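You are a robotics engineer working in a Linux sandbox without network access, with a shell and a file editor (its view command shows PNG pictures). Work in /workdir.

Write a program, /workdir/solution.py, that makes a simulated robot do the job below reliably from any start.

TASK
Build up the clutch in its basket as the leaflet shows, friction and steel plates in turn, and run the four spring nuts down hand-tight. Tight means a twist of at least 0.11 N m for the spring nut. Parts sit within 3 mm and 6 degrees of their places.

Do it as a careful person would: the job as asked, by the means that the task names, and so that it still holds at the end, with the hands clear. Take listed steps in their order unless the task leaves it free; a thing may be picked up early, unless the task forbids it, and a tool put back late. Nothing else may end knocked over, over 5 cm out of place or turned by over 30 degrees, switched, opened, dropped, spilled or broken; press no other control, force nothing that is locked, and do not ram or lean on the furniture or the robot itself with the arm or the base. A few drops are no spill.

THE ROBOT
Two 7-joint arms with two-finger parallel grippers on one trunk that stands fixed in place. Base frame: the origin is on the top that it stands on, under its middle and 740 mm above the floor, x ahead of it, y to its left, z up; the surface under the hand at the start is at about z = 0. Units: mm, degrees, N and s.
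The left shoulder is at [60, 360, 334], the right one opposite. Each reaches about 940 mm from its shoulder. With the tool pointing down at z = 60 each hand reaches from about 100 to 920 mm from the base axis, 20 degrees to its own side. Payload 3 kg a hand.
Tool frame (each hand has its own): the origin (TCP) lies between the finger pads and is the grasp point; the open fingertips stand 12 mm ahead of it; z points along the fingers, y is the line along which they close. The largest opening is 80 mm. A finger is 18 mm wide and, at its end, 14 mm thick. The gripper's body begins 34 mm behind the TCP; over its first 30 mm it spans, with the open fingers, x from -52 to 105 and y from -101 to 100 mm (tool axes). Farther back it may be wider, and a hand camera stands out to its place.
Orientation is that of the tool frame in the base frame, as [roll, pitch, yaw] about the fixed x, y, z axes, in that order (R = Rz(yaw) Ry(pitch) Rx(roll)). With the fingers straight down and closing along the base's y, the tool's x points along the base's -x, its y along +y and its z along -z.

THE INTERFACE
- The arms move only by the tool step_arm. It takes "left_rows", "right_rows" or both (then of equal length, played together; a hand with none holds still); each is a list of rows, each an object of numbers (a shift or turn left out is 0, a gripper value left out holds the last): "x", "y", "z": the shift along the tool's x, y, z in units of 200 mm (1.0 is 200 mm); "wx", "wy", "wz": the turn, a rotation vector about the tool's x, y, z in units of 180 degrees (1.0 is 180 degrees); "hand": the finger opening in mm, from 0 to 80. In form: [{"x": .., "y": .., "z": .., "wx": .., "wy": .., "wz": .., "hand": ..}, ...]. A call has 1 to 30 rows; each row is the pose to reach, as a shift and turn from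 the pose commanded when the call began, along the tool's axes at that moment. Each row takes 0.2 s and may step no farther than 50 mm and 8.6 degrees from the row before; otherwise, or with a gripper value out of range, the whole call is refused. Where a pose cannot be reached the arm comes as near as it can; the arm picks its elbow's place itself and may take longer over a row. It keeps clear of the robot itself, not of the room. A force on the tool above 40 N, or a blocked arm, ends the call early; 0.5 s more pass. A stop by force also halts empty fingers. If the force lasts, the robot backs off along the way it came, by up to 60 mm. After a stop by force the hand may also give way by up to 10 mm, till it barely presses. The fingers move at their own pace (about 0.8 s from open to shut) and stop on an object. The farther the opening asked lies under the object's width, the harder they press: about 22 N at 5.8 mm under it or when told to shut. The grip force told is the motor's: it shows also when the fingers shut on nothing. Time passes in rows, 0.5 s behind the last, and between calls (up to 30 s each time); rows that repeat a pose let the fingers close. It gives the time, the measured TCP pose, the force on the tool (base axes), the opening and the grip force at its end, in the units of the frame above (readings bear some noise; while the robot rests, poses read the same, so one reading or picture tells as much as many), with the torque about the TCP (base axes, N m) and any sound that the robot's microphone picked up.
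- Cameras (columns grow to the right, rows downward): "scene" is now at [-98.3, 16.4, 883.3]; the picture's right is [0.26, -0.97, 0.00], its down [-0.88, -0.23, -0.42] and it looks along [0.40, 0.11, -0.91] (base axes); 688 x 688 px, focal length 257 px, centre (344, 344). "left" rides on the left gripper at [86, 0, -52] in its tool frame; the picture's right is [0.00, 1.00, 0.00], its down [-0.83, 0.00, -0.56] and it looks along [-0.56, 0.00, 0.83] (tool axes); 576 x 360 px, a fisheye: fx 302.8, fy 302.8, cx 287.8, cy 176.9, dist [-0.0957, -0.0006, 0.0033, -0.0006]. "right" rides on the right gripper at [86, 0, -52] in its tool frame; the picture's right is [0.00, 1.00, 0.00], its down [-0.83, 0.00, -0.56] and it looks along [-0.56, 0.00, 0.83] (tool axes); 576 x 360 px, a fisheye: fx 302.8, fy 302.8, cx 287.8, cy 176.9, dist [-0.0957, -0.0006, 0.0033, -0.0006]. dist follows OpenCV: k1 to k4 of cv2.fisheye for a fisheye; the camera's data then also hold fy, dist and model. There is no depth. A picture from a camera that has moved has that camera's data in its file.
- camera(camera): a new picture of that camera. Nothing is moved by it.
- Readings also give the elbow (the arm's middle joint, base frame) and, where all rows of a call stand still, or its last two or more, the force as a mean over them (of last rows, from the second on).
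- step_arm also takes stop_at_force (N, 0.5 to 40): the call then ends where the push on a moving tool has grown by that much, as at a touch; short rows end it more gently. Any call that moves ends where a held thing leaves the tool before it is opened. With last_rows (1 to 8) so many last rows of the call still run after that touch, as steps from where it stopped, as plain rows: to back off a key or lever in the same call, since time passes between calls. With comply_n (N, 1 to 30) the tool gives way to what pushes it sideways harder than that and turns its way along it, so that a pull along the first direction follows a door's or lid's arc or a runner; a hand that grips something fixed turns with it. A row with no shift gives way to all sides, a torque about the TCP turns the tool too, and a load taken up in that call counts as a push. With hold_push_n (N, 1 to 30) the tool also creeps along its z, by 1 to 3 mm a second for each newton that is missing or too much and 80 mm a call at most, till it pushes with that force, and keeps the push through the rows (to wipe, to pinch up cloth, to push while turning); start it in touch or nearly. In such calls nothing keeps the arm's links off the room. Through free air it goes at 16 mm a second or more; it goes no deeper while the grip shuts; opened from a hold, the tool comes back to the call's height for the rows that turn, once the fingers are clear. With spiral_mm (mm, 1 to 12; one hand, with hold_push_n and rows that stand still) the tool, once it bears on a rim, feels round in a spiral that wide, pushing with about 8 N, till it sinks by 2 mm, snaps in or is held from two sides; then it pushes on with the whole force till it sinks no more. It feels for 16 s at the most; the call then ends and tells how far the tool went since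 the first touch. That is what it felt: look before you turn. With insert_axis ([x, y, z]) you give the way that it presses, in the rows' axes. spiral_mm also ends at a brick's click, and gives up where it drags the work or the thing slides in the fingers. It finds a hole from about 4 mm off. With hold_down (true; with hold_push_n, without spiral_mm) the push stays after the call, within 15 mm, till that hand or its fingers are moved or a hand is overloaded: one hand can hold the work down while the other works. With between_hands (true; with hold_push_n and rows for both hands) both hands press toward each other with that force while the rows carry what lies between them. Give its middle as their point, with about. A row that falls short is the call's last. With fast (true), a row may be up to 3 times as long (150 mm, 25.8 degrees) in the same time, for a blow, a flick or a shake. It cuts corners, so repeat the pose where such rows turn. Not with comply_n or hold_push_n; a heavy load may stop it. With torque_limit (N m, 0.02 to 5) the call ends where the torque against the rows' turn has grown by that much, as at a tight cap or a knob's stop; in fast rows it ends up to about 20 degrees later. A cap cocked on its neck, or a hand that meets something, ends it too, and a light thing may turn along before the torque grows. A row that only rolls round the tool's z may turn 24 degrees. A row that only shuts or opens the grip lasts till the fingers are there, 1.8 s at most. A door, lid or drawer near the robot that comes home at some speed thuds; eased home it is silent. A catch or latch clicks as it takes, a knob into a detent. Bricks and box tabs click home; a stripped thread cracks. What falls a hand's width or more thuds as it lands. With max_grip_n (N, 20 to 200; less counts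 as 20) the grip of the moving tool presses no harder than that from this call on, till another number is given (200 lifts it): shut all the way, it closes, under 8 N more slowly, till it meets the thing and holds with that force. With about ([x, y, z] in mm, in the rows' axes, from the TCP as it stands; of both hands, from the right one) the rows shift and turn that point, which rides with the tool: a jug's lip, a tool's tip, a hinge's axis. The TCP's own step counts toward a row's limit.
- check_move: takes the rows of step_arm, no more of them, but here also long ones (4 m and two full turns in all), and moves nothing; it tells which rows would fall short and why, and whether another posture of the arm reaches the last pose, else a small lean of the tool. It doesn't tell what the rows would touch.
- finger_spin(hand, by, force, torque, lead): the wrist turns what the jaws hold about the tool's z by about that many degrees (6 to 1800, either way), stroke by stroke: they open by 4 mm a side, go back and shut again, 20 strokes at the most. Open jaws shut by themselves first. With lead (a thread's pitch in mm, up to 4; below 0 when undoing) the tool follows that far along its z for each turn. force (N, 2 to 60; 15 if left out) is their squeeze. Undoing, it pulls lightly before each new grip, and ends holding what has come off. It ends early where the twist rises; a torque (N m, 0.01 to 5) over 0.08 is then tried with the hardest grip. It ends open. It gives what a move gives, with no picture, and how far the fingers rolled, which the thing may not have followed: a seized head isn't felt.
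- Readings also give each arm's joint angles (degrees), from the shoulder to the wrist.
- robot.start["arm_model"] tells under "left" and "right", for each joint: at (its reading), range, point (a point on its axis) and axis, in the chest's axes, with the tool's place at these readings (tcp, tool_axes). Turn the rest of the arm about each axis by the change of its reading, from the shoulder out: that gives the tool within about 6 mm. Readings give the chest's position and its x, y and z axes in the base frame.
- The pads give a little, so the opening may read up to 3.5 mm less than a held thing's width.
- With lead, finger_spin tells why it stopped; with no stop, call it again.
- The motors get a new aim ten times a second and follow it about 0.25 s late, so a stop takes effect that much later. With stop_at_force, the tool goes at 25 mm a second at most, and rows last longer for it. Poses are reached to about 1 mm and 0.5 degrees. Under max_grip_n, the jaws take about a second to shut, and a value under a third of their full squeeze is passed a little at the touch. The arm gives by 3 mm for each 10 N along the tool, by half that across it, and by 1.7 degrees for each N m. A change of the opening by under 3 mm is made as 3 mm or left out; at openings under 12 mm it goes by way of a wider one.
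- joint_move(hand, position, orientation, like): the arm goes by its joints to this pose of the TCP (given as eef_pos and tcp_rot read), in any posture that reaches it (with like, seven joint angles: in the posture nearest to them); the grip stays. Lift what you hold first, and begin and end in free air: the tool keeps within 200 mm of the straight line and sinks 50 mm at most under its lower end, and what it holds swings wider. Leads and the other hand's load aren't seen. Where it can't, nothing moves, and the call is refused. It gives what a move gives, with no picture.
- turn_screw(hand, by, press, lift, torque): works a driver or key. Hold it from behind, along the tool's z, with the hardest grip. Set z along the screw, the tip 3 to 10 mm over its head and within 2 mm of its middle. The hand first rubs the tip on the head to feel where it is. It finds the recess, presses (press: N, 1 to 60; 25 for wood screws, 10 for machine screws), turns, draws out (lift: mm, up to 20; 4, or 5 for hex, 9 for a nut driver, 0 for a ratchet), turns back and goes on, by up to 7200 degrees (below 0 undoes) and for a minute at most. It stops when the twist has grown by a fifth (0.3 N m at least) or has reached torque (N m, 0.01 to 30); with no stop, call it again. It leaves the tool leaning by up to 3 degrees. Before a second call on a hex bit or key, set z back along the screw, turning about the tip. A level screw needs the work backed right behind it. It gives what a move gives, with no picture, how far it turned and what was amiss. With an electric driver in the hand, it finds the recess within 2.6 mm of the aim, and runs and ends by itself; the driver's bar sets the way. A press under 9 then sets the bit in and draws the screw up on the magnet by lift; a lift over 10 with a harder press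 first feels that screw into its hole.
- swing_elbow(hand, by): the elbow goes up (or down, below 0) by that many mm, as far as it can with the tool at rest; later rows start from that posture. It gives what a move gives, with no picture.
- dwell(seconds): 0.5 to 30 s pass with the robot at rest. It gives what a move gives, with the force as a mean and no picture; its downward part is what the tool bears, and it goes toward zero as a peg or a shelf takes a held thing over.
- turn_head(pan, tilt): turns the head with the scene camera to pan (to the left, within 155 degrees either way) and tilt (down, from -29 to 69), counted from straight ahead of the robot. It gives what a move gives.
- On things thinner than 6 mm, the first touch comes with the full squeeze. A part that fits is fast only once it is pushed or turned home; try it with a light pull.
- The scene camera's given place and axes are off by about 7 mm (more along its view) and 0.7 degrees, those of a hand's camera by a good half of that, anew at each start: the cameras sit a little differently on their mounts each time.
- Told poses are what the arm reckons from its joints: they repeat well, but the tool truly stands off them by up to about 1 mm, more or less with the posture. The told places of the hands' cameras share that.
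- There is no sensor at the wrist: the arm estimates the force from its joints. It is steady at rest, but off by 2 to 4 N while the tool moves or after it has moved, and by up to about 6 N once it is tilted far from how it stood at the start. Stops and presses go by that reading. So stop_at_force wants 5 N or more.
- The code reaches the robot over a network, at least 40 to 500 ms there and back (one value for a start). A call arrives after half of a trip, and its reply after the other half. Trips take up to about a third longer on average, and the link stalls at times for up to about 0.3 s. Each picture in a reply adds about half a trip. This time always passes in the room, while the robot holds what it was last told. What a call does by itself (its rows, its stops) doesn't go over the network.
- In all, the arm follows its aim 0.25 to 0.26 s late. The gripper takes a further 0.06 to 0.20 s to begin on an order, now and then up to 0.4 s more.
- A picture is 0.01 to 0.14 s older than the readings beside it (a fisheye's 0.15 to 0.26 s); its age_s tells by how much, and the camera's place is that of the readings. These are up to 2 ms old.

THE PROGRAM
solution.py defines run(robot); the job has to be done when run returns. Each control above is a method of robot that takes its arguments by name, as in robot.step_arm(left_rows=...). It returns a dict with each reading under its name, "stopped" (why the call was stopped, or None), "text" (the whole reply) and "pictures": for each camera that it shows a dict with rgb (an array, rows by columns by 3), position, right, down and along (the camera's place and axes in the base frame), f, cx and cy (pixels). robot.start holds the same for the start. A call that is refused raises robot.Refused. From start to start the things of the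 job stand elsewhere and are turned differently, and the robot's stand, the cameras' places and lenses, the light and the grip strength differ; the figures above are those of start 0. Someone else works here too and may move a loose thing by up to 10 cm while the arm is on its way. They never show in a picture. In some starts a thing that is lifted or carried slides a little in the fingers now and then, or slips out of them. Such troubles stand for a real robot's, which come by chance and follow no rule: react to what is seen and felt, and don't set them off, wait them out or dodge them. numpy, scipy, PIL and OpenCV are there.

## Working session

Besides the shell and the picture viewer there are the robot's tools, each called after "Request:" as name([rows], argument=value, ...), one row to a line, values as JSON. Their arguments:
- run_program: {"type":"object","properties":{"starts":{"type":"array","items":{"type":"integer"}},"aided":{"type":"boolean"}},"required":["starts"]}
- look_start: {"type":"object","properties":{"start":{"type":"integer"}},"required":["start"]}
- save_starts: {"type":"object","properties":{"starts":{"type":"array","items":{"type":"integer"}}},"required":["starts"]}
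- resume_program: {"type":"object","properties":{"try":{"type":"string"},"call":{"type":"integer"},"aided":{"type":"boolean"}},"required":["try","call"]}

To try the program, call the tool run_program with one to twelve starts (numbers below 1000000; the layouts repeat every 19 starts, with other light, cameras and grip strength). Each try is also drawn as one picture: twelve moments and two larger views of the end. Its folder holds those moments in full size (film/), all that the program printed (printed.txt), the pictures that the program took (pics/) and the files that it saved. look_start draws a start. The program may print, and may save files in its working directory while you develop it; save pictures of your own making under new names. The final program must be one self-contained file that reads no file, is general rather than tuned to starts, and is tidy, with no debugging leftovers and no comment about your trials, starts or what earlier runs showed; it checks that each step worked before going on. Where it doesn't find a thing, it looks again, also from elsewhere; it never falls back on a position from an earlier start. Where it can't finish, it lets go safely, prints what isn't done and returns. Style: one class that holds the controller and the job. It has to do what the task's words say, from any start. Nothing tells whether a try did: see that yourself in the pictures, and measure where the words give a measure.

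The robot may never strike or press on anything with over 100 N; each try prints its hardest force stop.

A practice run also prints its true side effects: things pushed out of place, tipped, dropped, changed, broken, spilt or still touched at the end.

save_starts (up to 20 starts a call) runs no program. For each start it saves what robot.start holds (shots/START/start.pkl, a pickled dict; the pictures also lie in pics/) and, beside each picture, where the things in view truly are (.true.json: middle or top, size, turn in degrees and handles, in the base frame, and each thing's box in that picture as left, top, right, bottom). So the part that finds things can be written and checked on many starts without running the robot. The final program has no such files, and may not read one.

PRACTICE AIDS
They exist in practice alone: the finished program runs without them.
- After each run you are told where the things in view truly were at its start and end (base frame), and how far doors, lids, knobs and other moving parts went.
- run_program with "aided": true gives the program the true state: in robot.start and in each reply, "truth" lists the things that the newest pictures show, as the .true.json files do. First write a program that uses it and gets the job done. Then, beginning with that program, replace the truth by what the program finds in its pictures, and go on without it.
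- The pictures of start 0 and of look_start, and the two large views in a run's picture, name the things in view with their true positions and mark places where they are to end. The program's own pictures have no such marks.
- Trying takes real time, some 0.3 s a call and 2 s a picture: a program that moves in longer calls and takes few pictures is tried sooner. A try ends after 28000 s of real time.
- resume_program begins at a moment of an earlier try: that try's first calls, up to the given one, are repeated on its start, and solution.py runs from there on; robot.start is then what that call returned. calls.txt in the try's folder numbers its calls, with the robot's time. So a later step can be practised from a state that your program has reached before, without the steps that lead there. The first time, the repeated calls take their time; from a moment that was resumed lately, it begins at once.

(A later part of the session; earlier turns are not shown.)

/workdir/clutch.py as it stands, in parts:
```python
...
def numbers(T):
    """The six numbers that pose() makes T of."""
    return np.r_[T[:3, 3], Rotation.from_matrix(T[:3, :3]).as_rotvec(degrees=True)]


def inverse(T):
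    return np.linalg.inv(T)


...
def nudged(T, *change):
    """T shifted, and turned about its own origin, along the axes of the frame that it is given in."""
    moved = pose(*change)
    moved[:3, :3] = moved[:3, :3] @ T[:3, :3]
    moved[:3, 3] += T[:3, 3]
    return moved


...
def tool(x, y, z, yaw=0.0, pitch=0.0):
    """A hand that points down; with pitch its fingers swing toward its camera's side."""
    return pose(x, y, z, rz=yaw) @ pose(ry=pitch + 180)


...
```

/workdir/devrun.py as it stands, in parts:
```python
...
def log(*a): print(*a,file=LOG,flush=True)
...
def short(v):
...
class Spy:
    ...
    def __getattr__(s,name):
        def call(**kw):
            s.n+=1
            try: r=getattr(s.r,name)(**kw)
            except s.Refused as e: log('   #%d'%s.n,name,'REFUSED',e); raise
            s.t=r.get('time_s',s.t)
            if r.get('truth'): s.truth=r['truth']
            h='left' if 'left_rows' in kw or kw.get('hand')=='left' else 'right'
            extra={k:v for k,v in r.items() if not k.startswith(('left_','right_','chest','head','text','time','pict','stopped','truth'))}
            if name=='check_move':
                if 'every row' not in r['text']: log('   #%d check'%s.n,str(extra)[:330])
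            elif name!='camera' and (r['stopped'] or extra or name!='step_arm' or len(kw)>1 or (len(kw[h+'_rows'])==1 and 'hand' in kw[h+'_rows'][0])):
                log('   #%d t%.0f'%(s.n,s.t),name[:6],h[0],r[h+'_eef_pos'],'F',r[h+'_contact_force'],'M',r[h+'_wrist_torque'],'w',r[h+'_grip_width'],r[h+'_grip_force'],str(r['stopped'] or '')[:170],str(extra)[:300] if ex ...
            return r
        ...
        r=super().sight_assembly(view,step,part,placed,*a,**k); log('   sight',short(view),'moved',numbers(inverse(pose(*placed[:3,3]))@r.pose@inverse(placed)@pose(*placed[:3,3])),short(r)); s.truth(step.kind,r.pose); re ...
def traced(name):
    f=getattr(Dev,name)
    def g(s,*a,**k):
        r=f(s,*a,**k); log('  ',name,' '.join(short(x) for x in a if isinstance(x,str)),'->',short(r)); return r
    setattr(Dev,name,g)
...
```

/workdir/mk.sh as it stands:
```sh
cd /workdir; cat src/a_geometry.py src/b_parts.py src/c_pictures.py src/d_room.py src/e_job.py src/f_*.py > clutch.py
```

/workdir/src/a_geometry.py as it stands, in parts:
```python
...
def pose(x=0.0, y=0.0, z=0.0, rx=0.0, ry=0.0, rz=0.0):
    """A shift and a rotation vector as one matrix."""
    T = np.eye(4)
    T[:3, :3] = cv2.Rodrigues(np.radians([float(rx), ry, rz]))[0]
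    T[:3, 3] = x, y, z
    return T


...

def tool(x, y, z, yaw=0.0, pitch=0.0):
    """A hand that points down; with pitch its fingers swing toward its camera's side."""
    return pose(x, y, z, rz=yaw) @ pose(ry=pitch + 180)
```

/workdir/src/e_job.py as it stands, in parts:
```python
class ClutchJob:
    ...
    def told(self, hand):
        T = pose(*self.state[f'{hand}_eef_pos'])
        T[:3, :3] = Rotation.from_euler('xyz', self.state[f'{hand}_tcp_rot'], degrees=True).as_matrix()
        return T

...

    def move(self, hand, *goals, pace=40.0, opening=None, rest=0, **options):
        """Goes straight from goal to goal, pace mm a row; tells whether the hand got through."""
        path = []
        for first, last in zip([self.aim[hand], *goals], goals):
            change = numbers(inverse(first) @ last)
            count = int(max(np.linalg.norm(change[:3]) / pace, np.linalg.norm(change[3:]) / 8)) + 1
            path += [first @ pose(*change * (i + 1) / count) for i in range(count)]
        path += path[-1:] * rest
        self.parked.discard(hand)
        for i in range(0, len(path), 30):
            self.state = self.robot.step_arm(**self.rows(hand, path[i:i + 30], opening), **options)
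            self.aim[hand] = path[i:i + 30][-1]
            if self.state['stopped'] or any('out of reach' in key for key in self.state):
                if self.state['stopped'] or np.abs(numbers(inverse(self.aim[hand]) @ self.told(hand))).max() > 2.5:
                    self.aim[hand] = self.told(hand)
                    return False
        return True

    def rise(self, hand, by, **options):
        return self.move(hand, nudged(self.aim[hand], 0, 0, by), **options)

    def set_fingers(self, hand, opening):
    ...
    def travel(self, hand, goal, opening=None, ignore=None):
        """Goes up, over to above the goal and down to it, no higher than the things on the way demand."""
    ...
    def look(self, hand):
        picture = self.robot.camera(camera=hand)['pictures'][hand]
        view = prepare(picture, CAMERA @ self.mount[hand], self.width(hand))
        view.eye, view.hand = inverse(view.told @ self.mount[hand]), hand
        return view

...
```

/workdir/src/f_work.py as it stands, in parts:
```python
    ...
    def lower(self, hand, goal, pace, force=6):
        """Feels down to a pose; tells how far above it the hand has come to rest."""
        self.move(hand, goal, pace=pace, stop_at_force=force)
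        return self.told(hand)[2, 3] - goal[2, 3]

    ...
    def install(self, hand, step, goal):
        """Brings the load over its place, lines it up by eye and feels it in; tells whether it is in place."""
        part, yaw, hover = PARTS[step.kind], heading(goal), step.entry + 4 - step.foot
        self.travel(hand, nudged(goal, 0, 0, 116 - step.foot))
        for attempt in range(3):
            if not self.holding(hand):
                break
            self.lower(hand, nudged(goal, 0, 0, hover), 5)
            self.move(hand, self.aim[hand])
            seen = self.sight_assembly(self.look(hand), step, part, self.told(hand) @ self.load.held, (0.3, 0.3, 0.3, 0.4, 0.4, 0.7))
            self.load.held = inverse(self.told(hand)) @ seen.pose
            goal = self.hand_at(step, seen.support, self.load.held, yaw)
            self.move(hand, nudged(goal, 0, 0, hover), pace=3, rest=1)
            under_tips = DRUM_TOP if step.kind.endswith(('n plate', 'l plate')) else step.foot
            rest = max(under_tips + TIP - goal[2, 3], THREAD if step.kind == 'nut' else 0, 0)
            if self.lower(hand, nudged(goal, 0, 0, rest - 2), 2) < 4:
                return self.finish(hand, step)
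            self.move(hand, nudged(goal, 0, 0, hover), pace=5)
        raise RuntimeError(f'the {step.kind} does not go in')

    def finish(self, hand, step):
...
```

View /workdir/runs/017_start0/film.png

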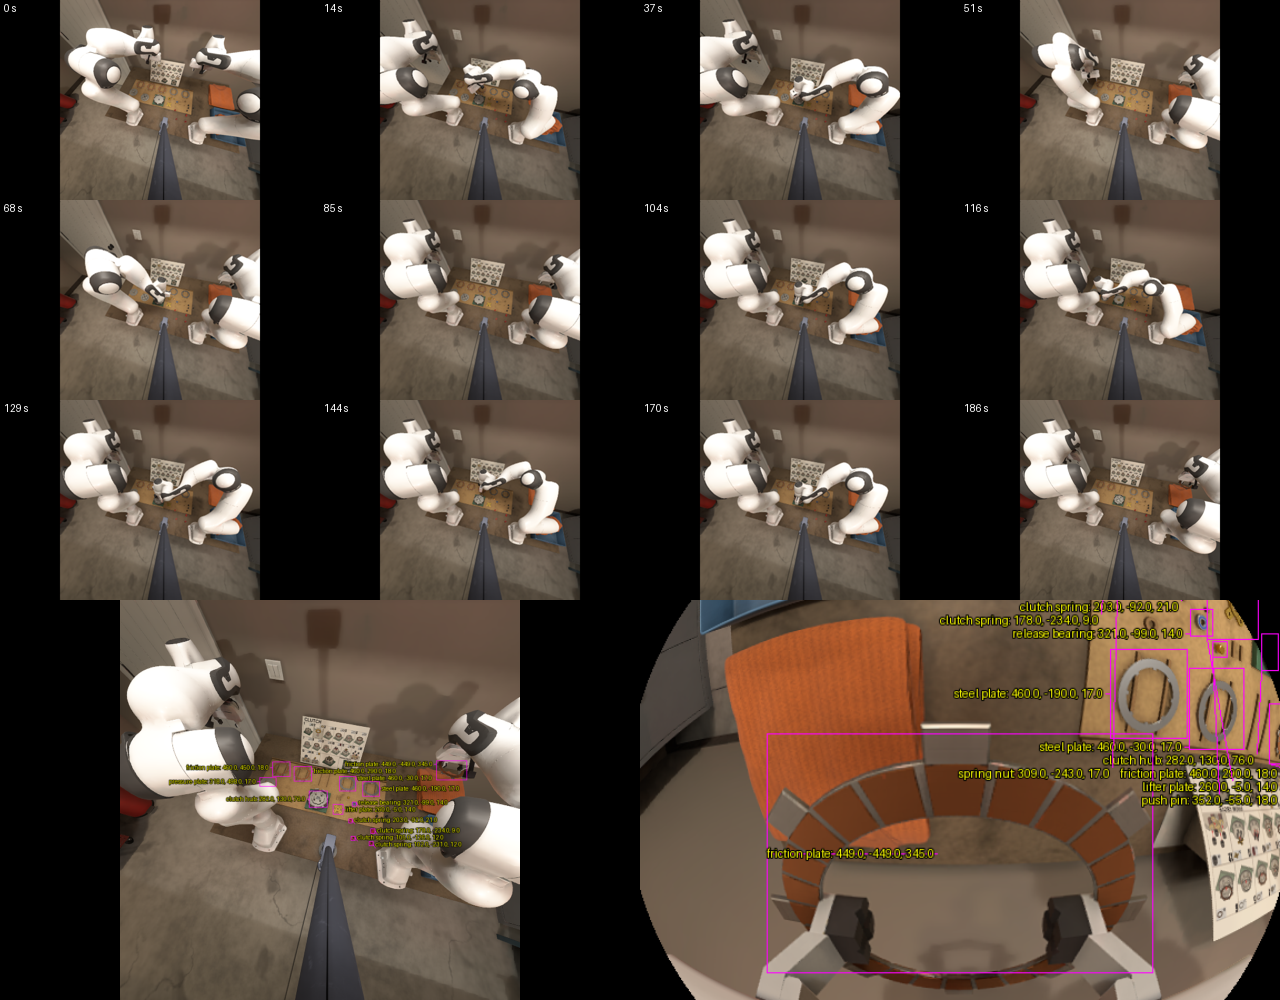

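```bash
cd /workdir; grep -a "#" runs/017_start0/log.txt | sed -e "s/{'.*//" | cut -c1-230 | tail -42; grep -a "#80 " runs/017_start0/log.txt
```

```text
   #41 t101 step_a r [282.3, 129.1, 126.1] F [1.2, 0.6, 0.9] M [-0.07, -0.02, 0.16] w 36.9 21.6  {"right joints allow a turn about the tool's z of": [130.0, -230.0]}
   #42 t104 step_a r [282.3, 129.8, 75.7] F [0.5, 0.4, 1.9] M [0.0, 0.1, 0.32] w 36.9 22.4  {"right joints allow a turn about the tool's z of": [180.0, -230.0]}
   #43 t104 step_a r [282.4, 129.6, 75.8] F [0.6, 0.5, 1.8] M [-0.01, 0.12, 0.31] w 36.9 22.4  {"right joints allow a turn about the tool's z of": [180.0, -230.0]}
   #45 t106 step_a r [281.7, 127.8, 75.4] F [1.7, 1.3, 2.1] M [-0.12, 0.19, 0.14] w 36.9 21.7  {"right joints allow a turn about the tool's z of": [180.0, -230.0]}
   #46 t109 step_a r [282.0, 128.3, 55.6] F [0.4, -0.3, 1.5] M [-0.09, -0.1, 0.24] w 36.9 22.3 stopped in row 12 (right hand): the force on the tool changed by as much as was asked; the commanded pose now lies on the row's line, a
   #47 t110 step_a r [282.1, 128.3, 55.6] F [2.0, 0.3, 2.5] M [-0.09, 0.07, 0.19] w 51.9 0.4  {"right joints allow a turn about the tool's z of": [180.0, -230.0]}
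   #48 t113 step_a r [281.4, 127.8, 135.2] F [-1.0, -0.6, 0.3] M [-0.16, -0.49, 0.11] w 51.9 0.0  {"right joints allow a turn about the tool's z of": [140.0, -230.0]}
   #51 t116 step_a r [280.3, 321.2, 94.6] F [-0.4, -0.2, 1.5] M [-0.11, -0.24, 0.13] w 78.0 0.0  {"right joints allow a turn about the tool's z of": [30.0, -180.0]}
   #53 t118 step_a r [281.7, 323.1, 76.9] F [0.2, 0.4, 0.5] M [-0.18, -0.15, 0.22] w 78.0 0.0  {"right joints allow a turn about the tool's z of": [100.0, -180.0]}
   #54 t120 step_a r [281.4, 322.6, 47.1] F [0.7, -0.3, 1.4] M [-0.13, -0.02, 0.33] w 78.0 0.2  {"right joints allow a turn about the tool's z of": [160.0, -180.0]}
   #55 t122 step_a r [281.4, 322.5, 47.3] F [0.1, 0.3, 1.1] M [0.02, -0.12, 0.34] w 62.7 21.8  {"right joints allow a turn about the tool's z of": [160.0, -180.0]}
   #57 t124 step_a r [280.6, 322.6, 58.9] F [0.2, 0.9, -2.7] M [-0.17, -0.27, 0.18] w 62.7 22.1  {"right joints allow a turn about the tool's z of": [160.0, -180.0]}
   #58 t126 step_a r [282.2, 129.8, 154.0] F [-1.4, 0.6, -2.2] M [-0.13, -0.35, -0.04] w 62.7 21.5  {"right joints allow a turn about the tool's z of": [180.0, -180.0]}
   #59 t129 step_a r [282.4, 130.0, 113.0] F [0.0, 0.6, -0.2] M [0.04, -0.06, 0.18] w 62.7 22.2  {"right joints allow a turn about the tool's z of": [180.0, -180.0]}
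   #60 t130 step_a r [282.7, 129.9, 113.1] F [0.0, 0.5, -0.2] M [0.04, -0.06, 0.17] w 62.7 22.1  {"right joints allow a turn about the tool's z of": [180.0, -180.0]}
   #62 t131 step_a r [281.6, 130.1, 113.2] F [0.0, -0.1, -2.7] M [0.07, -0.18, 0.14] w 62.7 22.2  {"right joints allow a turn about the tool's z of": [180.0, -180.0]}
   #63 t136 step_a r [282.3, 129.6, 84.1] F [-0.7, -0.2, -2.2] M [0.08, -0.3, 0.28] w 62.7 22.1 stopped in row 16 (right hand): the force on the tool changed by as much as was asked; the commanded pose now lies on the row's line, 
   #64 t137 step_a r [281.4, 129.4, 84.1] F [-0.2, 0.1, 0.8] M [0.07, -0.2, 0.26] w 77.7 0.0  {"right joints allow a turn about the tool's z of": [220.0, -180.0]}
   #65 t139 step_a r [281.8, 129.6, 135.0] F [0.7, -0.2, 1.0] M [0.02, -0.13, 0.1] w 77.7 0.1  {"right joints allow a turn about the tool's z of": [180.0, -180.0]}
   #68 t143 step_a r [457.7, 133.5, 74.5] F [-1.1, -1.2, 1.4] M [-0.01, -0.2, -0.02] w 41.7 0.1  {"right joints allow a turn about the tool's z of": [190.0, -210.0]}
   #70 t144 step_a r [460.2, 130.1, 55.5] F [-1.8, 0.8, 0.6] M [-0.03, -0.31, 0.14] w 41.7 0.0  {"right joints allow a turn about the tool's z of": [190.0, -200.0]}
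   #71 t147 step_a r [460.0, 130.0, 25.0] F [-1.3, -0.7, 2.1] M [-0.12, -0.31, 0.14] w 41.7 0.0  {"right joints allow a turn about the tool's z of": [190.0, -200.0]}
   #72 t152 step_a r [459.9, 130.0, 25.0] F [-1.3, -0.7, 2.2] M [-0.11, -0.31, 0.16] w 56.7 0.2  {"right joints allow a turn about the tool's z of": [190.0, -200.0]}
   #74 t154 step_a r [459.8, 130.2, 46.2] F [-0.4, -1.2, 0.4] M [0.26, -0.16, -0.06] w 56.7 0.2  {"right joints allow a turn about the tool's z of": [190.0, -200.0]}
   #75 t157 step_a r [281.4, 129.8, 124.4] F [1.6, 0.2, 1.3] M [-0.27, -0.01, 0.07] w 56.7 0.2  {"right joints allow a turn about the tool's z of": [140.0, -230.0]}
   #76 t159 step_a r [281.7, 130.3, 85.5] F [-1.1, -0.1, 0.9] M [-0.12, -0.07, 0.34] w 56.7 0.0  {"right joints allow a turn about the tool's z of": [180.0, -230.0]}
   #77 t160 step_a r [281.7, 130.2, 85.6] F [-0.9, 0.0, 0.9] M [-0.13, -0.08, 0.34] w 56.7 0.1  {"right joints allow a turn about the tool's z of": [180.0, -230.0]}
   #79 t162 step_a r [281.7, 131.5, 86.5] F [-0.6, -1.8, -0.5] M [0.14, -0.02, 0.13] w 56.7 0.0  {"right joints allow a turn about the tool's z of": [180.0, -230.0]}
   #80 t164 step_a r [281.6, 131.2, 77.2] F [0.4, 0.9, 2.3] M [0.0, -0.07, 0.34] w 56.7 0.0 stopped in row 7 (right hand): the force on the tool changed by as much as was asked; the commanded pose now lies on the row's line, as fa
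   #81 t165 step_a r [280.9, 131.5, 85.8] F [-0.2, -1.2, 0.7] M [0.15, -0.05, 0.09] w 56.7 0.1  {"right joints allow a turn about the tool's z of": [180.0, -230.0]}
   #82 t166 step_a r [280.8, 131.6, 85.7] F [-0.2, -1.1, 0.7] M [0.14, -0.05, 0.08] w 56.7 0.2  {"right joints allow a turn about the tool's z of": [180.0, -230.0]}
   #83 t167 step_a r [280.8, 131.6, 85.7] F [-0.3, -1.1, 0.7] M [0.13, -0.05, 0.09] w 56.7 0.0  {"right joints allow a turn about the tool's z of": [180.0, -230.0]}
   #85 t168 step_a r [280.8, 131.6, 85.7] F [-0.3, -1.1, 0.7] M [0.14, -0.06, 0.08] w 56.7 0.0  {"right joints allow a turn about the tool's z of": [180.0, -230.0]}
   #86 t170 step_a r [282.0, 131.0, 76.1] F [0.4, -0.6, 0.3] M [-0.02, 0.04, 0.16] w 56.7 0.1 stopped in row 8 (right hand): the force on the tool changed by as much as was asked; the commanded pose now lies on the row's line, as 
   #87 t172 step_a r [281.0, 132.2, 86.0] F [0.2, -0.8, -0.7] M [0.06, -0.06, 0.01] w 56.7 0.0  {"right joints allow a turn about the tool's z of": [180.0, -230.0]}
   #88 t172 step_a r [281.0, 132.1, 85.8] F [0.3, -0.7, -0.7] M [0.07, -0.05, 0.01] w 56.7 0.0  {"right joints allow a turn about the tool's z of": [180.0, -230.0]}
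   #89 t173 step_a r [281.0, 132.1, 85.8] F [0.2, -0.7, -0.7] M [0.06, -0.07, 0.0] w 56.7 0.0  {"right joints allow a turn about the tool's z of": [180.0, -230.0]}
   #91 t175 step_a r [281.0, 132.1, 85.8] F [0.3, -0.7, -0.7] M [0.05, -0.05, 0.0] w 56.7 0.0  {"right joints allow a turn about the tool's z of": [180.0, -230.0]}
   #92 t177 step_a r [281.5, 131.6, 77.6] F [0.7, -0.1, 3.5] M [-0.03, -0.08, 0.18] w 56.7 0.1 stopped in row 7 (right hand): the force on the tool changed by as much as was asked; the commanded pose now lies on the row's line, as
   #93 t178 step_a r [281.3, 131.2, 86.8] F [-1.0, -0.6, -0.5] M [0.12, -0.19, 0.09] w 56.7 0.0  {"right joints allow a turn about the tool's z of": [180.0, -230.0]}
   #94 t180 step_a r [281.4, 130.8, 128.2] F [-1.7, 0.6, -0.3] M [0.07, -0.27, -0.01] w 56.7 0.1  {"right joints allow a turn about the tool's z of": [140.0, -230.0]}
   #95 t186 step_a r [448.6, -449.4, 352.0] F [0.0, 0.7, 0.5] M [-0.1, 0.02, 0.22] w 56.7 0.1  {"right joints allow a turn about the tool's z of": [180.0, -200.0]}
   #80 t164 step_a r [281.6, 131.2, 77.2] F [0.4, 0.9, 2.3] M [0.0, -0.07, 0.34] w 56.7 0.0 stopped in row 7 (right hand): the force on the tool changed by as much as was asked; the commanded pose now lies on the row's line, as far along as the tool got {"right joints allow a turn about the tool's z of": [180.0, -230.0]}
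```

```bash
cd /workdir; ls runs/017_start0/pics | tail -14; cat > /tmp/a.py <<'E'
import cv2,glob,numpy as np
fs=sorted(glob.glob('/workdir/runs/017_start0/pics/*_right.png'))[-7:-1]
ims=[cv2.resize(cv2.imread(f)[::-1,::-1],None,fx=1.1,fy=1.1) for f in fs]
cv2.imwrite('/workdir/v/a.png',np.vstack([np.hstack(ims[i:i+2]) for i in range(0,6,2)]))
print(fs)
E
python3 /tmp/a.py
```

```text
079_right.json
079_right.png
085_right.json
085_right.png
088_right.json
088_right.png
094_right.json
094_right.png
099_right.json
099_right.png
106_right.json
106_right.png
113_right.json
113_right.png
['/workdir/runs/017_start0/pics/079_right.png', '/workdir/runs/017_start0/pics/085_right.png', '/workdir/runs/017_start0/pics/088_right.png', '/workdir/runs/017_start0/pics/094_right.png', '/workdir/runs/017_start0/pics/099_right.png', '/workdir/runs/017_start0/pics/106_right.png']
```

View /workdir/v/a.png

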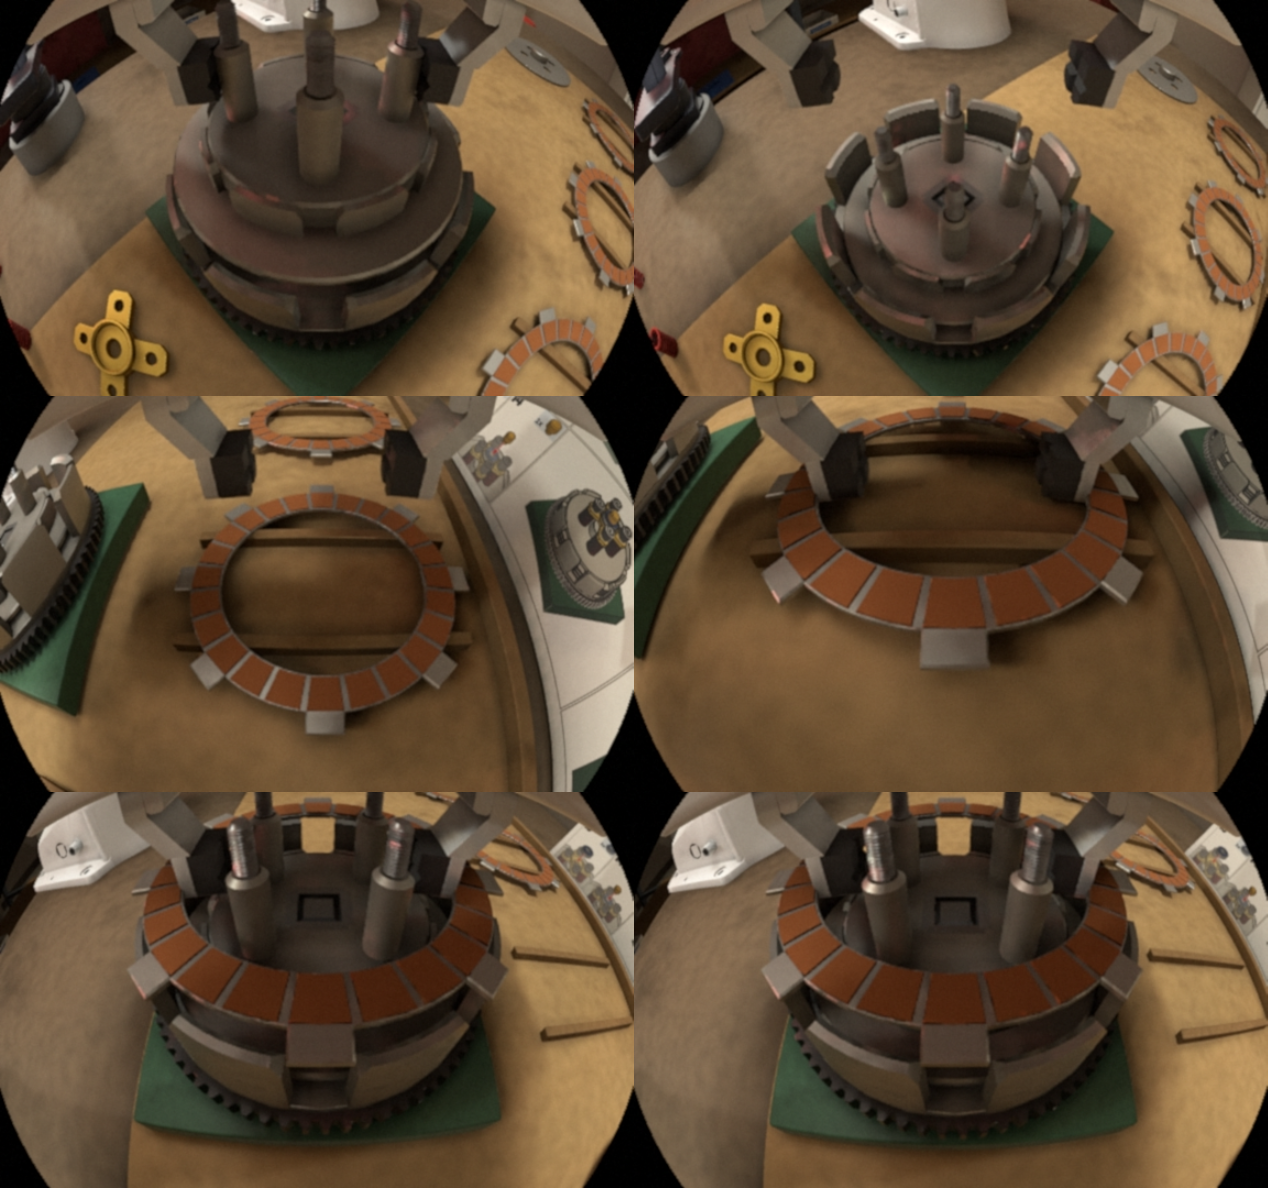

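```bash
cd /workdir; sed -i "s/extra={k:v for k,v in r.items() if not k.startswith(('left_','right_','chest','head','text','time','pict','stopped','truth'))}/extra={k:v for k,v in r.items() if not k.startswith(('left_','right_','chest','head','text','time','pict','stopped','truth')) and 'joints allow' not in k}/; s/str(r\['stopped'\] or '')\[:170\]/str(r['stopped'] or '').replace('the force on the tool changed by as much as was asked; the commanded pose now lies on the row\\\\'s line, as far along as the tool got','FORCE')[:260]/" devrun.py; grep -n "FORCE\|joints allow" devrun.py | cut -c1-150
cat > solution.py <<'E'
import sys; sys.path.insert(0,'/workdir')
import devrun
from devrun import *
def hook(j):
    h='right'
    def err(tag):
        e=numbers(j.told(h)@inverse(j.aim[h])); e[:3]=j.told(h)[:3,3]-j.aim[h][:3,3]; print(tag,e,j.state['right_contact_force'])
    err('start')
    A=tool(282,130,150,90)
    j.move(h,A,rest=1); err('A')
    for ax in (0,1):
        for d in (0.4,0.8,1.2,1.6,2.0,1.6,1.2,0.8,0.4,0,-0.4,-0.8,-1.2):
            s=[0,0,0]; s[ax]=d
            j.move(h,nudged(A,*s)); print(ax,d,j.told(h)[:3,3]-A[:3,3])
    for pace in (2,5,12):
        for k in range(2):
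            j.move(h,nudged(A,3*k,-3*k,25),pace=12); j.move(h,A,pace=pace); err('down %d'%pace)
            j.move(h,nudged(A,0,0,-10),pace=pace); err('  more')
    for r in (1.5,1.0):
      for k in (1,-1):
        j.move(h,nudged(A,4*k,4*k,0),pace=12)
        j.move(h,*[nudged(A,r*(1-i/10)*np.cos(i*2.1),r*(1-i/10)*np.sin(i*2.1),0) for i in range(11)]); err('dither %.1f'%r)
    j.move(h,A,rest=8); err('rest')
def run(robot): devrun.run(robot,resume='017_start0/job_66.pkl',hook=hook)
E
```

```text
34:            extra={k:v for k,v in r.items() if not k.startswith(('left_','right_','chest','head','text','time','pict','stopped','truth')) and 'join
38:                log('   #%d t%.0f'%(s.n,s.t),name[:6],h[0],r[h+'_eef_pos'],'F',r[h+'_contact_force'],'M',r[h+'_wrist_torque'],'w',r[h+'_grip_width'
```

Request:
resume_program(try="017_start0", call=66, aided=true)

```text
start 0: the program ran to its end; ended at 213 s after 54 calls; force stops 0; side effects: none; picture: runs/018_start0/film.png
truly, at the start (base frame, mm): thrust washer middle [340.0, 5.0, 18.0], turned -90.0 degrees; clutch hub middle [282.0, 323.0, 39.0], turned 170.0 degrees; friction plate middle [460.0, 450.0, 18.0], turned -90.0 degrees; steel plate middle [460.0, -30.0, 17.0], turned -90.0 degrees; friction plate middle [460.0, 290.0, 18.0], turned -90.0 degrees; steel plate middle [460.0, -190.0, 17.0], turned -90.0 degrees; friction plate middle [460.0, 130.0, 18.0], turned -90.0 degrees; pressure plate middle [318.0, 498.0, 17.0], turned 87.0 degrees; lifter plate middle [260.0, -5.0, 14.0], turned -90.0 degrees; clutch spring middle [203.0, -92.0, 21.0], turned -116.0 degrees; clutch spring middle [102.0, -231.0, 12.0], turned -36.0 degrees; clutch spring middle [178.0, -234.0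, 9.0], turned 90.0 degrees; clutch spring middle [105.0, -126.0, 12.0], turned -68.0 degrees; release bearing middle [321.0, -99.0, 14.0], turned -180.0 degrees; push pin middle [352.0, -55.0, 18.0], turned -16.0 degrees; spring nut middle [309.0, -243.0, 17.0], turned -23.0 degrees
truly, at the end (base frame, mm): thrust washer middle [282.0, 130.0, 45.0], turned -90.0 degrees; clutch hub middle [282.0, 130.0, 76.0], turned -180.0 degrees; friction plate middle [460.0, 450.0, 18.0], turned -90.0 degrees; steel plate middle [460.0, -30.0, 17.0], turned -90.0 degrees; friction plate middle [460.0, 290.0, 18.0], turned -90.0 degrees; steel plate middle [460.0, -190.0, 17.0], turned -90.0 degrees; friction plate middle [460.0, 130.0, 18.0], turned -90.0 degrees; pressure plate middle [318.0, 498.0, 17.0], turned 87.0 degrees; lifter plate middle [260.0, -5.0, 14.0], turned -90.0 degrees; clutch spring middle [203.0, -92.0, 21.0], turned -116.0 degrees; clutch spring middle [102.0, -231.0, 12.0], turned -36.0 degrees; clutch spring middle [178.0, -234.0, 9.0], turned 90.0 degrees; clutch spring middle [105.0, -126.0, 12.0], turned -68.0 degrees; release bearing middle [321.0, -99.0, 14.0], turned -180.0 degrees; push pin middle [352.0, -55.0, 18.0], turned -16.0 degrees; spring nut middle [309.0, -243.0, 17.0], turned -23.0 degrees
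start [-0.6   0.    0.   -0.07 -0.07  0.  ] [0.5, -0.3, 1.0]
A [-0.8  0.5  0.2  0.2 -0.2 -0.1] [0.5, 1.3, 0.6]
0 0.4 [-0.8  0.5  0.2]
0 0.8 [0.1 0.8 0.2]
0 1.2 [0.1 0.7 0.2]
0 1.6 [0.1 0.7 0.2]
0 2.0 [ 1.3 -0.1  0. ]
0 1.6 [ 1.3 -0.1  0. ]
0 1.2 [0.1 0.8 0. ]
0 0.8 [0.1 0.7 0. ]
0 0.4 [0.1 0.7 0. ]
0 0 [-0.8  0.4  0. ]
0 -0.4 [-0.8  0.4  0. ]
0 -0.8 [-2.   0.  -0.3]
0 -1.2 [-1.9  0.  -0.3]
1 0.4 [-0.6  0.5  0.1]
1 0.8 [-1.1  1.3 -0.2]
1 1.2 [-0.9  1.1 -0.1]
1 1.6 [-1.1  1.8  0. ]
1 2.0 [-1.1  1.7 -0.1]
1 1.6 [-1.1  1.7 -0.1]
1 1.2 [-1.1  1.7 -0.1]
1 0.8 [-0.9  1.1 -0.2]
1 0.4 [-0.9  1.2 -0.2]
1 0 [-0.6  0.1 -0.3]
1 -0.4 [-0.6  0.2 -0.2]
1 -0.8 [-0.6  0.2 -0.2]
1 -1.2 [-0.6 -0.9 -0.4]
down 2 [-1.1  0.2  0.3  0.2 -0.2 -0. ] [0.8, 0.8, 0.5]
  more [-0.6  0.3 -0.4  0.2 -0.1 -0. ] [-0.2, -0.4, 0.0]
down 2 [-1.2 -0.1  0.2  0.2 -0.2 -0. ] [0.0, 0.7, 2.3]
  more [-0.9  0.2  0.2  0.2 -0.2 -0. ] [1.0, 0.0, 0.7]
down 5 [-0.9  0.5  0.3  0.2 -0.2 -0. ] [1.0, -0.7, 0.9]
  more [-1.1  0.4  0.3  0.2 -0.2 -0. ] [1.0, 0.8, 1.2]
down 5 [-0.6  0.2  0.3  0.2 -0.2 -0. ] [0.7, -0.9, 1.1]
  more [-0.9  0.  -0.2  0.2 -0.1 -0. ] [0.4, 0.0, 2.2]
down 12 [-1.   0.2 -0.5  0.2 -0.2 -0. ] [0.3, -1.3, 0.7]
  more [-0.9  0.4 -0.3  0.2 -0.2 -0. ] [-0.9, 0.0, 2.0]
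down 12 [-0.6  0.5  0.2  0.2 -0.2 -0. ] [1.6, 1.3, 0.9]
  more [-0.9  0.7 -0.2  0.2 -0.2 -0. ] [0.6, 1.5, 1.1]
dither 1.5 [-1.1  0.  -0.2  0.2 -0.2 -0. ] [0.6, 0.4, 1.5]
dither 1.5 [-0.8  0.4  0.   0.2 -0.2 -0. ] [-0.5, 0.0, 1.0]
dither 1.0 [-0.9  0.5  0.2  0.2 -0.2 -0. ] [0.8, 0.4, 0.0]
dither 1.0 [-1.   0.3 -0.2  0.2 -0.2 -0. ] [0.6, -0.6, 0.3]
rest [-1.   0.3 -0.2  0.2 -0.2 -0. ] [0.7, -0.6, 0.3]
fitted 2 calls 120 t 213 cpu 1 mem 144
```

```bash
cd /workdir; python3 - <<'E'
import re
s=open('src/e_job.py').read()
old=s[s.index("    def move(self, hand"):s.index("    def rise(self")]
new='''    def move(self, hand, *goals, pace=40.0, opening=None, rest=0, **options):
        """Goes straight from goal to goal, pace mm a row; tells whether the hand got through."""
        path = line([self.aim[hand], *goals], pace)
        path += path[-1:] * rest
        self.parked.discard(hand)
        for rows in (path[i:i + 30] for i in range(0, len(path), 30)):
            self.state = self.robot.step_arm(**self.rows(hand, rows, opening), **options)
            told, passed = self.told(hand), [self.aim[hand], *rows]
            lag = numbers(inverse(rows[-1]) @ told)
            if self.state['stopped']:
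                self.aim[hand] = min(line(passed, 0.2), key=lambda T: np.linalg.norm(T[:3, 3] - told[:3, 3]))
                return False
            if np.abs(lag).max() > 2.5 and any('out of reach' in key for key in self.state):
                self.aim[hand] = told
                return False
            # Rows count from the pose last commanded, which is never told: the readings keep its estimate true.
            settled = np.linalg.norm(passed[-1][:3, 3] - passed[-2][:3, 3]) < 13 and len(rows) > 1
            self.aim[hand] = rows[-1] @ pose(*lag * 0.5 * settled)
        return True

'''
s=s.replace(old,new)
open('src/e_job.py','w').write(s)
s=open('src/a_geometry.py').read()
s=s.replace('''def tool(x''','''def line(poses, pace):
    """Steps of at most pace mm and 8 degrees from pose to pose."""
    path = []
    for first, last in zip(poses, poses[1:]):
        change = numbers(inverse(first) @ last)
        count = int(max(np.linalg.norm(change[:3]) / pace, np.linalg.norm(change[3:]) / 8)) + 1
        path += [first @ pose(*change * (i + 1) / count) for i in range(count)]
    return path


def tool(x''')
open('src/a_geometry.py','w').write(s)
s=open('src/f_work.py').read()
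old=s[s.index("            if self.lower(hand, nudged(goal, 0, 0, rest - 2), 2) < 4:"):s.index("            self.move(hand, nudged(goal, 0, 0, hover), pace=5)")]
new='''            gap = self.lower(hand, nudged(goal, 0, 0, rest - 2), 2, 8) - 2
            if gap > 2:
                self.state = self.robot.step_arm(**self.rows(hand, [self.aim[hand]] * 3), hold_push_n=8, spiral_mm=3)
                self.aim[hand] = self.told(hand)
                gap = self.told(hand)[2, 3] - goal[2, 3] - rest
            if gap < 2:
                return self.finish(hand, step)
'''
s=s.replace(old,new)
open('src/f_work.py','w').write(s)
s=open('devrun.py').read()
s=s.replace("'w',r[h+'_grip_width'],r[h+'_grip_force'],str(","'w',r[h+'_grip_width'],r[h+'_grip_force'],('aim '+short(s.job.aim[h])) if 0 else '',str(")
s=s.replace("def traced(name):",'''    def finish(s,hand,step):
        r=super().finish(hand,step)
        if getattr(s,'gather',0) and len(s.fitted)-1 in s.gather:
            for yaw in (-20,45,90,135,180,225):
                s.travel(hand,tool(*s.site[:2,3],135,yaw),opening=80); v=s.look(hand); log('   gather',v.n)
        return r
def traced(name):''')
open('devrun.py','w').write(s)
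E
sh mk.sh; cat > solution.py <<'E'
import sys; sys.path.insert(0,'/workdir')
import devrun
from devrun import *
def hook(j):
    j.gather=(3,4,8,12,13)
    j.run()
def run(robot): devrun.run(robot,resume='017_start0/job_66.pkl',hook=hook,stop_after=13)
E
```

```text
(no output)
```

Request:
resume_program(try="017_start0", call=66, aided=true)

```text
start 0: the program ran to its end; ended at 871 s after 455 calls; force stops 0; side effects: none; picture: runs/019_start0/film.png
truly, at the start (base frame, mm): thrust washer middle [340.0, 5.0, 18.0], turned -90.0 degrees; clutch hub middle [282.0, 323.0, 39.0], turned 170.0 degrees; friction plate middle [460.0, 450.0, 18.0], turned -90.0 degrees; steel plate middle [460.0, -30.0, 17.0], turned -90.0 degrees; friction plate middle [460.0, 290.0, 18.0], turned -90.0 degrees; steel plate middle [460.0, -190.0, 17.0], turned -90.0 degrees; friction plate middle [460.0, 130.0, 18.0], turned -90.0 degrees; pressure plate middle [318.0, 498.0, 17.0], turned 87.0 degrees; lifter plate middle [260.0, -5.0, 14.0], turned -90.0 degrees; clutch spring middle [203.0, -92.0, 21.0], turned -116.0 degrees; clutch spring middle [102.0, -231.0, 12.0], turned -36.0 degrees; clutch spring middle [178.0, -234.0, 9.0], turned 90.0 degrees; clutch spring middle [105.0, -126.0, 12.0], turned -68.0 degrees; release bearing middle [321.0, -99.0, 14.0], turned -180.0 degrees; push pin middle [352.0, -55.0, 18.0], turned -16.0 degrees; spring nut middle [309.0, -243.0, 17.0], turned -23.0 degrees
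truly, at the end (base frame, mm): clutch hub middle [282.0, 129.0, 76.0], turned -180.0 degrees; friction plate middle [282.0, 130.0, 56.0], turned -178.0 degrees; friction plate middle [282.0, 129.0, 61.0], turned -178.0 degrees; friction plate middle [282.0, 129.0, 51.0], turned -88.0 degrees; pressure plate middle [282.0, 129.0, 70.0], turned 2.0 degrees; lifter plate middle [282.0, 129.0, 95.0], turned 1.0 degrees; clutch spring middle [264.0, 111.0, 78.0], turned -128.0 degrees; clutch spring middle [264.0, 147.0, 78.0], turned 42.0 degrees; clutch spring middle [301.0, 111.0, 78.0], turned -160.0 degrees; clutch spring middle [300.0, 148.0, 78.0], turned -68.0 degrees; release bearing middle [321.0, -99.0, 14.0], turned -180.0 degrees; push pin middle [352.0, -55.0, 18.0], turned -16.0 degrees; spring nut middle [309.0, -243.0, 17.0], turned -23.0 degrees; spring nut middle [272.0, -246.0, 17.0], turned 116.0 degrees; spring nut middle [234.0, -234.0, 17.0], turned -139.0 degrees; spring nut middle [291.0, -309.0, 8.0], turned -30.0 degrees
Not finished: dev stop. Still to fit: nut, nut, nut, nut, bearing, pin
fitted 13 calls 521 t 871 cpu 21 mem 210
```

```bash
cd /workdir; cp runs/019_start0/log.txt /tmp/l; grep -av "gather" /tmp/l | sed -e 's/site=<[^>]*> //; s/ ax [-0-9. ]*>/>/g; s/thing={.*} aim/aim/; s/stopped in row [0-9]* (right hand): //' | grep -av "step_a r .* w [0-9. ]*$" | cut -c1-250 | awk '/== step (3|4|8|9|10|13) /{p=1} /== step (5|11|14) /{p=0} p'
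```

```text
== step 3 friction plate call 66 t 0 cpu 1
   plan  -> {pose=<458.4 132.9 24.5 yaw 90.0 tilt 0.0> yaw=89.98 pitch=0 width=57 opening=42 cost=0.01 hand=right aim=fit goal=<282.7 129.9 57.8 yaw 90.1 tilt 0.0>}
   seen view69 {kind=friction plate pose=<460.73 129.41 17.94 yaw 0.1 lean 0.1> share=0.56 range=135.13}
      truth friction plate [460.0, 130.0, 18.0] -90.0 0
   lower right -> 0.01
   measure_hold  -> <0.2 -0.9 7.3 yaw 90.0 tilt 0.3>
   pick  -> True
   lower right -> 0.23
   sight view78 moved [ 0.01  0.09 -0.41  0.04  0.05 -0.05] {support=<282.71 130.29 34.81 yaw 0.2 lean 0.0> pose=<283.53 130.02 78.10 yaw 0.2 lean 0.3> share=0.55 shares=[0.55 0.39]}
      truth friction plate [283.0, 131.0, 78.0] -90.0 0
   #80 t163 step_a r [282.2, 130.7, 76.9] F [0.2, 0.3, 3.6] M [0.02, -0.2, 0.33] w 56.7 0.1  FORCE 
   lower right -> 5.40
   #81 t181 step_a r [281.8, 129.5, 74.1] F [1.5, 2.3, 7.8] M [0.1, -0.33, 0.28] w 56.7 0.0   {'the right tool went since the first touch': [-0.5, -0.7, -1.5]}
   sight view84 moved [ 0.35 -2.66  1.36  0.06 -0.03  1.23] {support=<282.89 129.05 34.90 yaw 1.6 lean 0.0> pose=<283.06 127.63 52.16 yaw 1.4 lean 0.1> share=0.50 shares=[0.5  0.37]}
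      truth friction plate [282.0, 129.0, 52.0] -89.0 0
   install right -> True
== step 4 steel plate call 96 t 206 cpu 2
   plan  -> {pose=<459.8 -28.8 24.5 yaw 89.6 tilt 0.0> yaw=89.61 pitch=0 width=51.70 opening=37.00 cost=0.19 hand=right aim=fit goal=<282.5 130.0 60.7 yaw 90.6 tilt 0.2>}
   seen view99 {kind=steel plate pose=<460.92 -30.61 16.68 yaw 0.1 lean 0.0> share=0.70 range=136.54}
      truth steel plate [460.0, -30.0, 17.0] -90.0 0
   lower right -> -0.14
   measure_hold  -> <0.6 -0.8 7.3 yaw 89.8 tilt 0.0>
   pick  -> True
   lower right -> 0.16
   sight view108 moved [ 0.06 -0.15 -0.08  0.16  0.06 -0.22] {support=<282.56 129.75 74.63 yaw -1.0 lean 0.2> pose=<283.51 129.45 77.87 yaw 0.6 lean 0.2> share=0.57 shares=[0.57 0.28 0.36]}
      truth steel plate [283.0, 130.0, 78.0] -89.0 0
   #110 t234 step_a r [281.7, 130.1, 74.1] F [1.0, -1.3, 0.8] M [0.02, -0.06, 0.35] w 51.6 0.0  FORCE 
   lower right -> 2.60
   sight view113 moved [ 0.76 -1.38  0.59  0.4   0.29 -2.57] {support=<282.65 129.56 74.47 yaw -1.2 lean 0.2> pose=<283.16 128.07 53.89 yaw -0.3 lean 0.5> share=0.46 shares=[0.46 0.29 0.37]}
      truth steel plate [282.0, 129.0, 54.0] -90.0 0
   install right -> True
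== step 8 pressure plate call 180 t 377 cpu 4
   plan  -> {pose=<318.2 497.9 27.0 yaw 86.8 tilt 0.0> yaw=86.84 pitch=0 width=26.40 opening=42.00 cost=25.37 hand=left aim=fit goal=<282.5 129.9 79.7 yaw 0.6 tilt 0.6>}
   seen view183 {kind=pressure plate pose=<318.47 497.05 16.79 yaw 86.9 lean 0.2> share=0.53 range=143.29}
      truth pressure plate [318.0, 498.0, 17.0] 87.0 0
   #185 t388 step_a l [318.1, 496.9, 26.8] F [0.7, -0.1, 1.0] M [0.07, 0.11, 0.27] w 41.7 0.2   
   lower left -> 0.02
   #186 t389 step_a l [318.1, 496.7, 26.8] F [0.3, -0.5, 1.2] M [0.13, 0.09, 0.25] w 26.4 22.3   
   measure_hold  -> <-0.4 -0.7 10.1 yaw 0.0 tilt 0.4>
   pick  -> True
   #190 t396 step_a l [282.9, 129.5, 124.8] F [2.2, -1.1, -1.0] M [0.16, 0.24, 0.15] w 26.4 22.0   
   lower left -> -0.59
   sight view192 moved [ 0.2   0.46 -0.2   0.2   0.04 -0.07] {support=<281.91 129.39 73.86 yaw 1.9 lean 0.2> pose=<283.35 129.33 114.48 yaw 0.6 lean 0.8> share=0.51 shares=[0.51 0.22 0.3 ]}
      truth pressure plate [284.0, 130.0, 115.0] 1.0 1
   #194 t404 step_a l [280.8, 129.3, 80.0] F [1.5, -1.1, 0.6] M [0.24, 0.17, 0.22] w 26.4 22.5  stopped in row 24 (left hand): FORCE 
   lower left -> 1.59
   #195 t406 step_a l [280.8, 129.4, 79.9] F [1.9, -0.8, -0.2] M [0.15, 0.19, 0.24] w 42.3 0.2   
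   sight view197 moved [ 0.48 -0.21 -0.55  0.25 -0.51 -0.28] {support=<282.88 128.99 74.27 yaw 0.2 lean 0.2> pose=<282.12 129.10 69.55 yaw 1.7 lean 0.6> share=0.50 shares=[0.5  0.26 0.34]}
      truth pressure plate [282.0, 129.0, 70.0] 2.0 0
   #204 t420 step_a l [283.1, 129.9, 135.0] F [1.9, 0.1, -0.5] M [-0.05, 0.2, -0.08] w 80.1 0.1   {'left hand out of reach, approached as far as the arm can': 'row 7 (row 7: joint 7 at its end (1 is at the shoulder); short by 0.0 mm and 4.0 degrees)'
   install left -> True
== step 9 spring call 210 t 436 cpu 5
   #211 check {'left hand would fall short': "row 3, 4, 5, 6 (row 3: the arm would meet the robot's body; short by 59.0 mm and 11.0 degrees; another posture of the arm reaches the last pose)"}
   plan  -> {pose=<105.4 -126.5 26.4 yaw -44.6 tilt 0.0> yaw=315.38 pitch=0 width=17.30 opening=31.00 cost=8.02 hand=left aim=fit goal=<300.6 148.5 92.7 yaw -44.9 tilt 0.4>}
   seen view215 {kind=spring pose=<104.51 -125.93 11.33 yaw -1.8 lean 0.6> share=0.67 range=146.98}
      truth spring [105.0, -126.0, 12.0] -68.0 0
   #217 t450 step_a l [104.5, -126.0, 26.2] F [1.9, -1.5, -0.3] M [0.22, 0.26, 0.07] w 30.9 0.0   
   lower left -> 0.45
   #218 t451 step_a l [104.6, -125.9, 26.1] F [1.8, -1.2, -0.5] M [0.2, 0.26, 0.07] w 17.1 21.4   
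   measure_hold  -> <-0.6 -0.0 15.4 yaw -42.7 tilt 1.5>
   pick  -> True
   #222 t461 step_a l [300.7, 148.0, 134.4] F [1.8, -0.7, 1.2] M [0.19, 0.23, 0.09] w 17.1 21.8   
   lower left -> -0.04
   sight view224 moved [0.4  0.25 0.18 0.1  0.05 0.02] {support=<282.44 128.98 74.20 yaw 0.3 lean 0.2> pose=<301.77 148.06 119.01 yaw -2.1 lean 1.4> share=0.51 shares=[0.51 0.35 0.44]}
      truth spring [301.0, 148.0, 120.0] -68.0 1
   #226 t468 step_a l [300.0, 147.5, 92.2] F [0.7, 0.1, 5.1] M [0.27, 0.21, 0.23] w 17.1 22.2   
   lower left -> 0.69
   #227 t470 step_a l [300.0, 147.6, 91.0] F [0.8, -1.4, 1.6] M [0.31, 0.21, 0.21] w 31.2 0.0   
   sight view229 moved [-0.03 -0.84 -0.39 -0.96 -1.45 -0.15] {support=<282.51 128.80 74.05 yaw 0.2 lean 0.2> pose=<299.87 147.57 77.91 yaw 1.8 lean 1.7> share=0.74 shares=[0.74 0.35 0.45]}
      truth spring [300.0, 147.0, 78.0] -68.0 0
   install left -> True
== step 10 spring call 229 t 471 cpu 6
   #230 check {'left hand would fall short': "row 3, 4, 5, 6 (row 3: the arm would meet the robot's body; short by 72.0 mm and 0.0 degrees; another posture of the arm reaches the last pose)"}
   plan  -> {pose=<202.7 -92.0 35.0 yaw -32.2 tilt 0.0> yaw=327.85 pitch=0 width=17.30 opening=31.00 cost=8.02 hand=left aim=fit goal=<264.4 111.3 92.7 yaw -44.9 tilt 0.3>}
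   seen view233 {kind=spring pose=<203.10 -91.77 20.61 yaw -2.4 lean 0.4> share=0.65 range=146.99}
      truth spring [203.0, -92.0, 21.0] -116.0 0
   #235 t480 step_a l [203.2, -92.4, 34.9] F [0.1, -1.2, -0.4] M [0.14, 0.02, 0.06] w 31.2 0.0   
   lower left -> -0.15
   #236 t481 step_a l [203.0, -91.5, 35.0] F [1.0, 0.0, 2.3] M [0.01, 0.13, 0.05] w 17.4 22.1   
   measure_hold  -> <-0.9 -0.1 15.2 yaw -29.3 tilt 0.7>
   pick  -> True
   #240 t487 step_a l [264.5, 112.0, 135.1] F [1.7, -1.6, 0.9] M [0.24, 0.19, 0.16] w 17.4 21.7   
   lower left -> 0.65
   sight view242 moved [ 0.41 -0.14 -0.02 -0.2   0.03  0.  ] {support=<282.66 128.89 74.51 yaw 0.1 lean 0.2> pose=<265.41 111.19 120.01 yaw -15.5 lean 0.6> share=0.52 shares=[0.52 0.3  0.44]}
      truth spring [265.0, 112.0, 121.0] -128.0 0
   #244 t495 step_a l [263.7, 111.1, 92.2] F [0.1, -1.0, 2.7] M [0.09, 0.16, 0.16] w 17.4 21.9   
   lower left -> 0.70
   #245 t496 step_a l [263.7, 111.1, 92.2] F [1.1, -0.8, -0.1] M [0.11, 0.16, 0.17] w 31.5 0.0   
   sight view247 moved [ 0.33  0.65 -1.06 -0.9  -1.11 -0.18] {support=<282.92 129.22 74.43 yaw 0.2 lean 0.2> pose=<264.65 110.90 77.24 yaw 2.0 lean 1.4> share=0.67 shares=[0.67 0.27 0.43]}
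      truth spring [264.0, 111.0, 78.0] -128.0 0
   install left -> True
== step 13 lifter call 489 t 808 cpu 20
   plan  -> {pose=<260.7 -5.1 21.6 yaw 45.1 tilt 0.0> yaw=45.14 pitch=0 width=70 opening=80 cost=2.11 hand=right aim=fit goal=<282.5 130.0 102.8 yaw 135.6 tilt 0.0>}
   seen view493 {kind=lifter pose=<260.72 -4.90 13.13 yaw 0.1 lean 0.4> share=0.54 range=138.14}
      truth lifter [260.0, -5.0, 14.0] -90.0 0
   lower right -> 0.10
   measure_hold  -> <-0.9 -0.7 8.6 yaw 44.8 tilt 0.6>
   pick  -> True
   lower right -> 0.42
   sight view502 moved [ 0.55 -1.35 -0.14 -0.31 -0.17  0.09] {support=<282.80 129.12 74.28 yaw 1.0 lean 0.2> pose=<283.12 130.48 112.39 yaw 91.0 lean 0.2> share=0.46 shares=[0.46 0.19 0.42]}
      truth lifter [283.0, 131.0, 113.0] 1.0 0
   #504 t835 step_a r [282.4, 129.4, 102.9] F [0.2, -0.3, 1.2] M [-0.17, 0.0, 0.27] w 69.3 21.8  FORCE 
   lower right -> 1.69
   sight view507 moved [ 1.07 -0.07 -0.22 -0.06  0.08 -1.24] {support=<282.66 128.91 74.22 yaw 0.7 lean 0.2> pose=<283.38 129.13 94.28 yaw 0.9 lean 0.1> share=0.52 shares=[0.52 0.28 0.46]}
      truth lifter [282.0, 129.0, 95.0] 1.0 0
   install right -> True
```

```bash
cd /workdir; ls runs/019_start0/*.pkl | sort -t_ -k3 -n | tail -3
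```

```text
runs/019_start0/job_458.pkl
runs/019_start0/job_489.pkl
runs/019_start0/job_519.pkl
```

```bash
cd /workdir; cat > solution.py <<'E'
import sys; sys.path.insert(0,'/workdir')
import devrun
from devrun import *
def hook(j):
    j.gather=(14,17,18,19)
    j.run()
def run(robot): devrun.run(robot,resume='019_start0/job_519.pkl',hook=hook)
E
sed -i "s/^            elif name!='camera' and (r/            elif name=='finger_spin': log('   #%d t%.0f'%(s.n,s.t),'spin',r[h+'_eef_pos'],r[h+'_tcp_rot'],'F',r[h+'_contact_force'],'M',r[h+'_wrist_torque'],'w',r[h+'_grip_width'],r['stopped'],extra)\n&/" devrun.py; tail -3 runs/019_start0/calls.txt
```

```text
519 861.8 s camera
520 868.6 s step_arm
521 871.2 s step_arm
```

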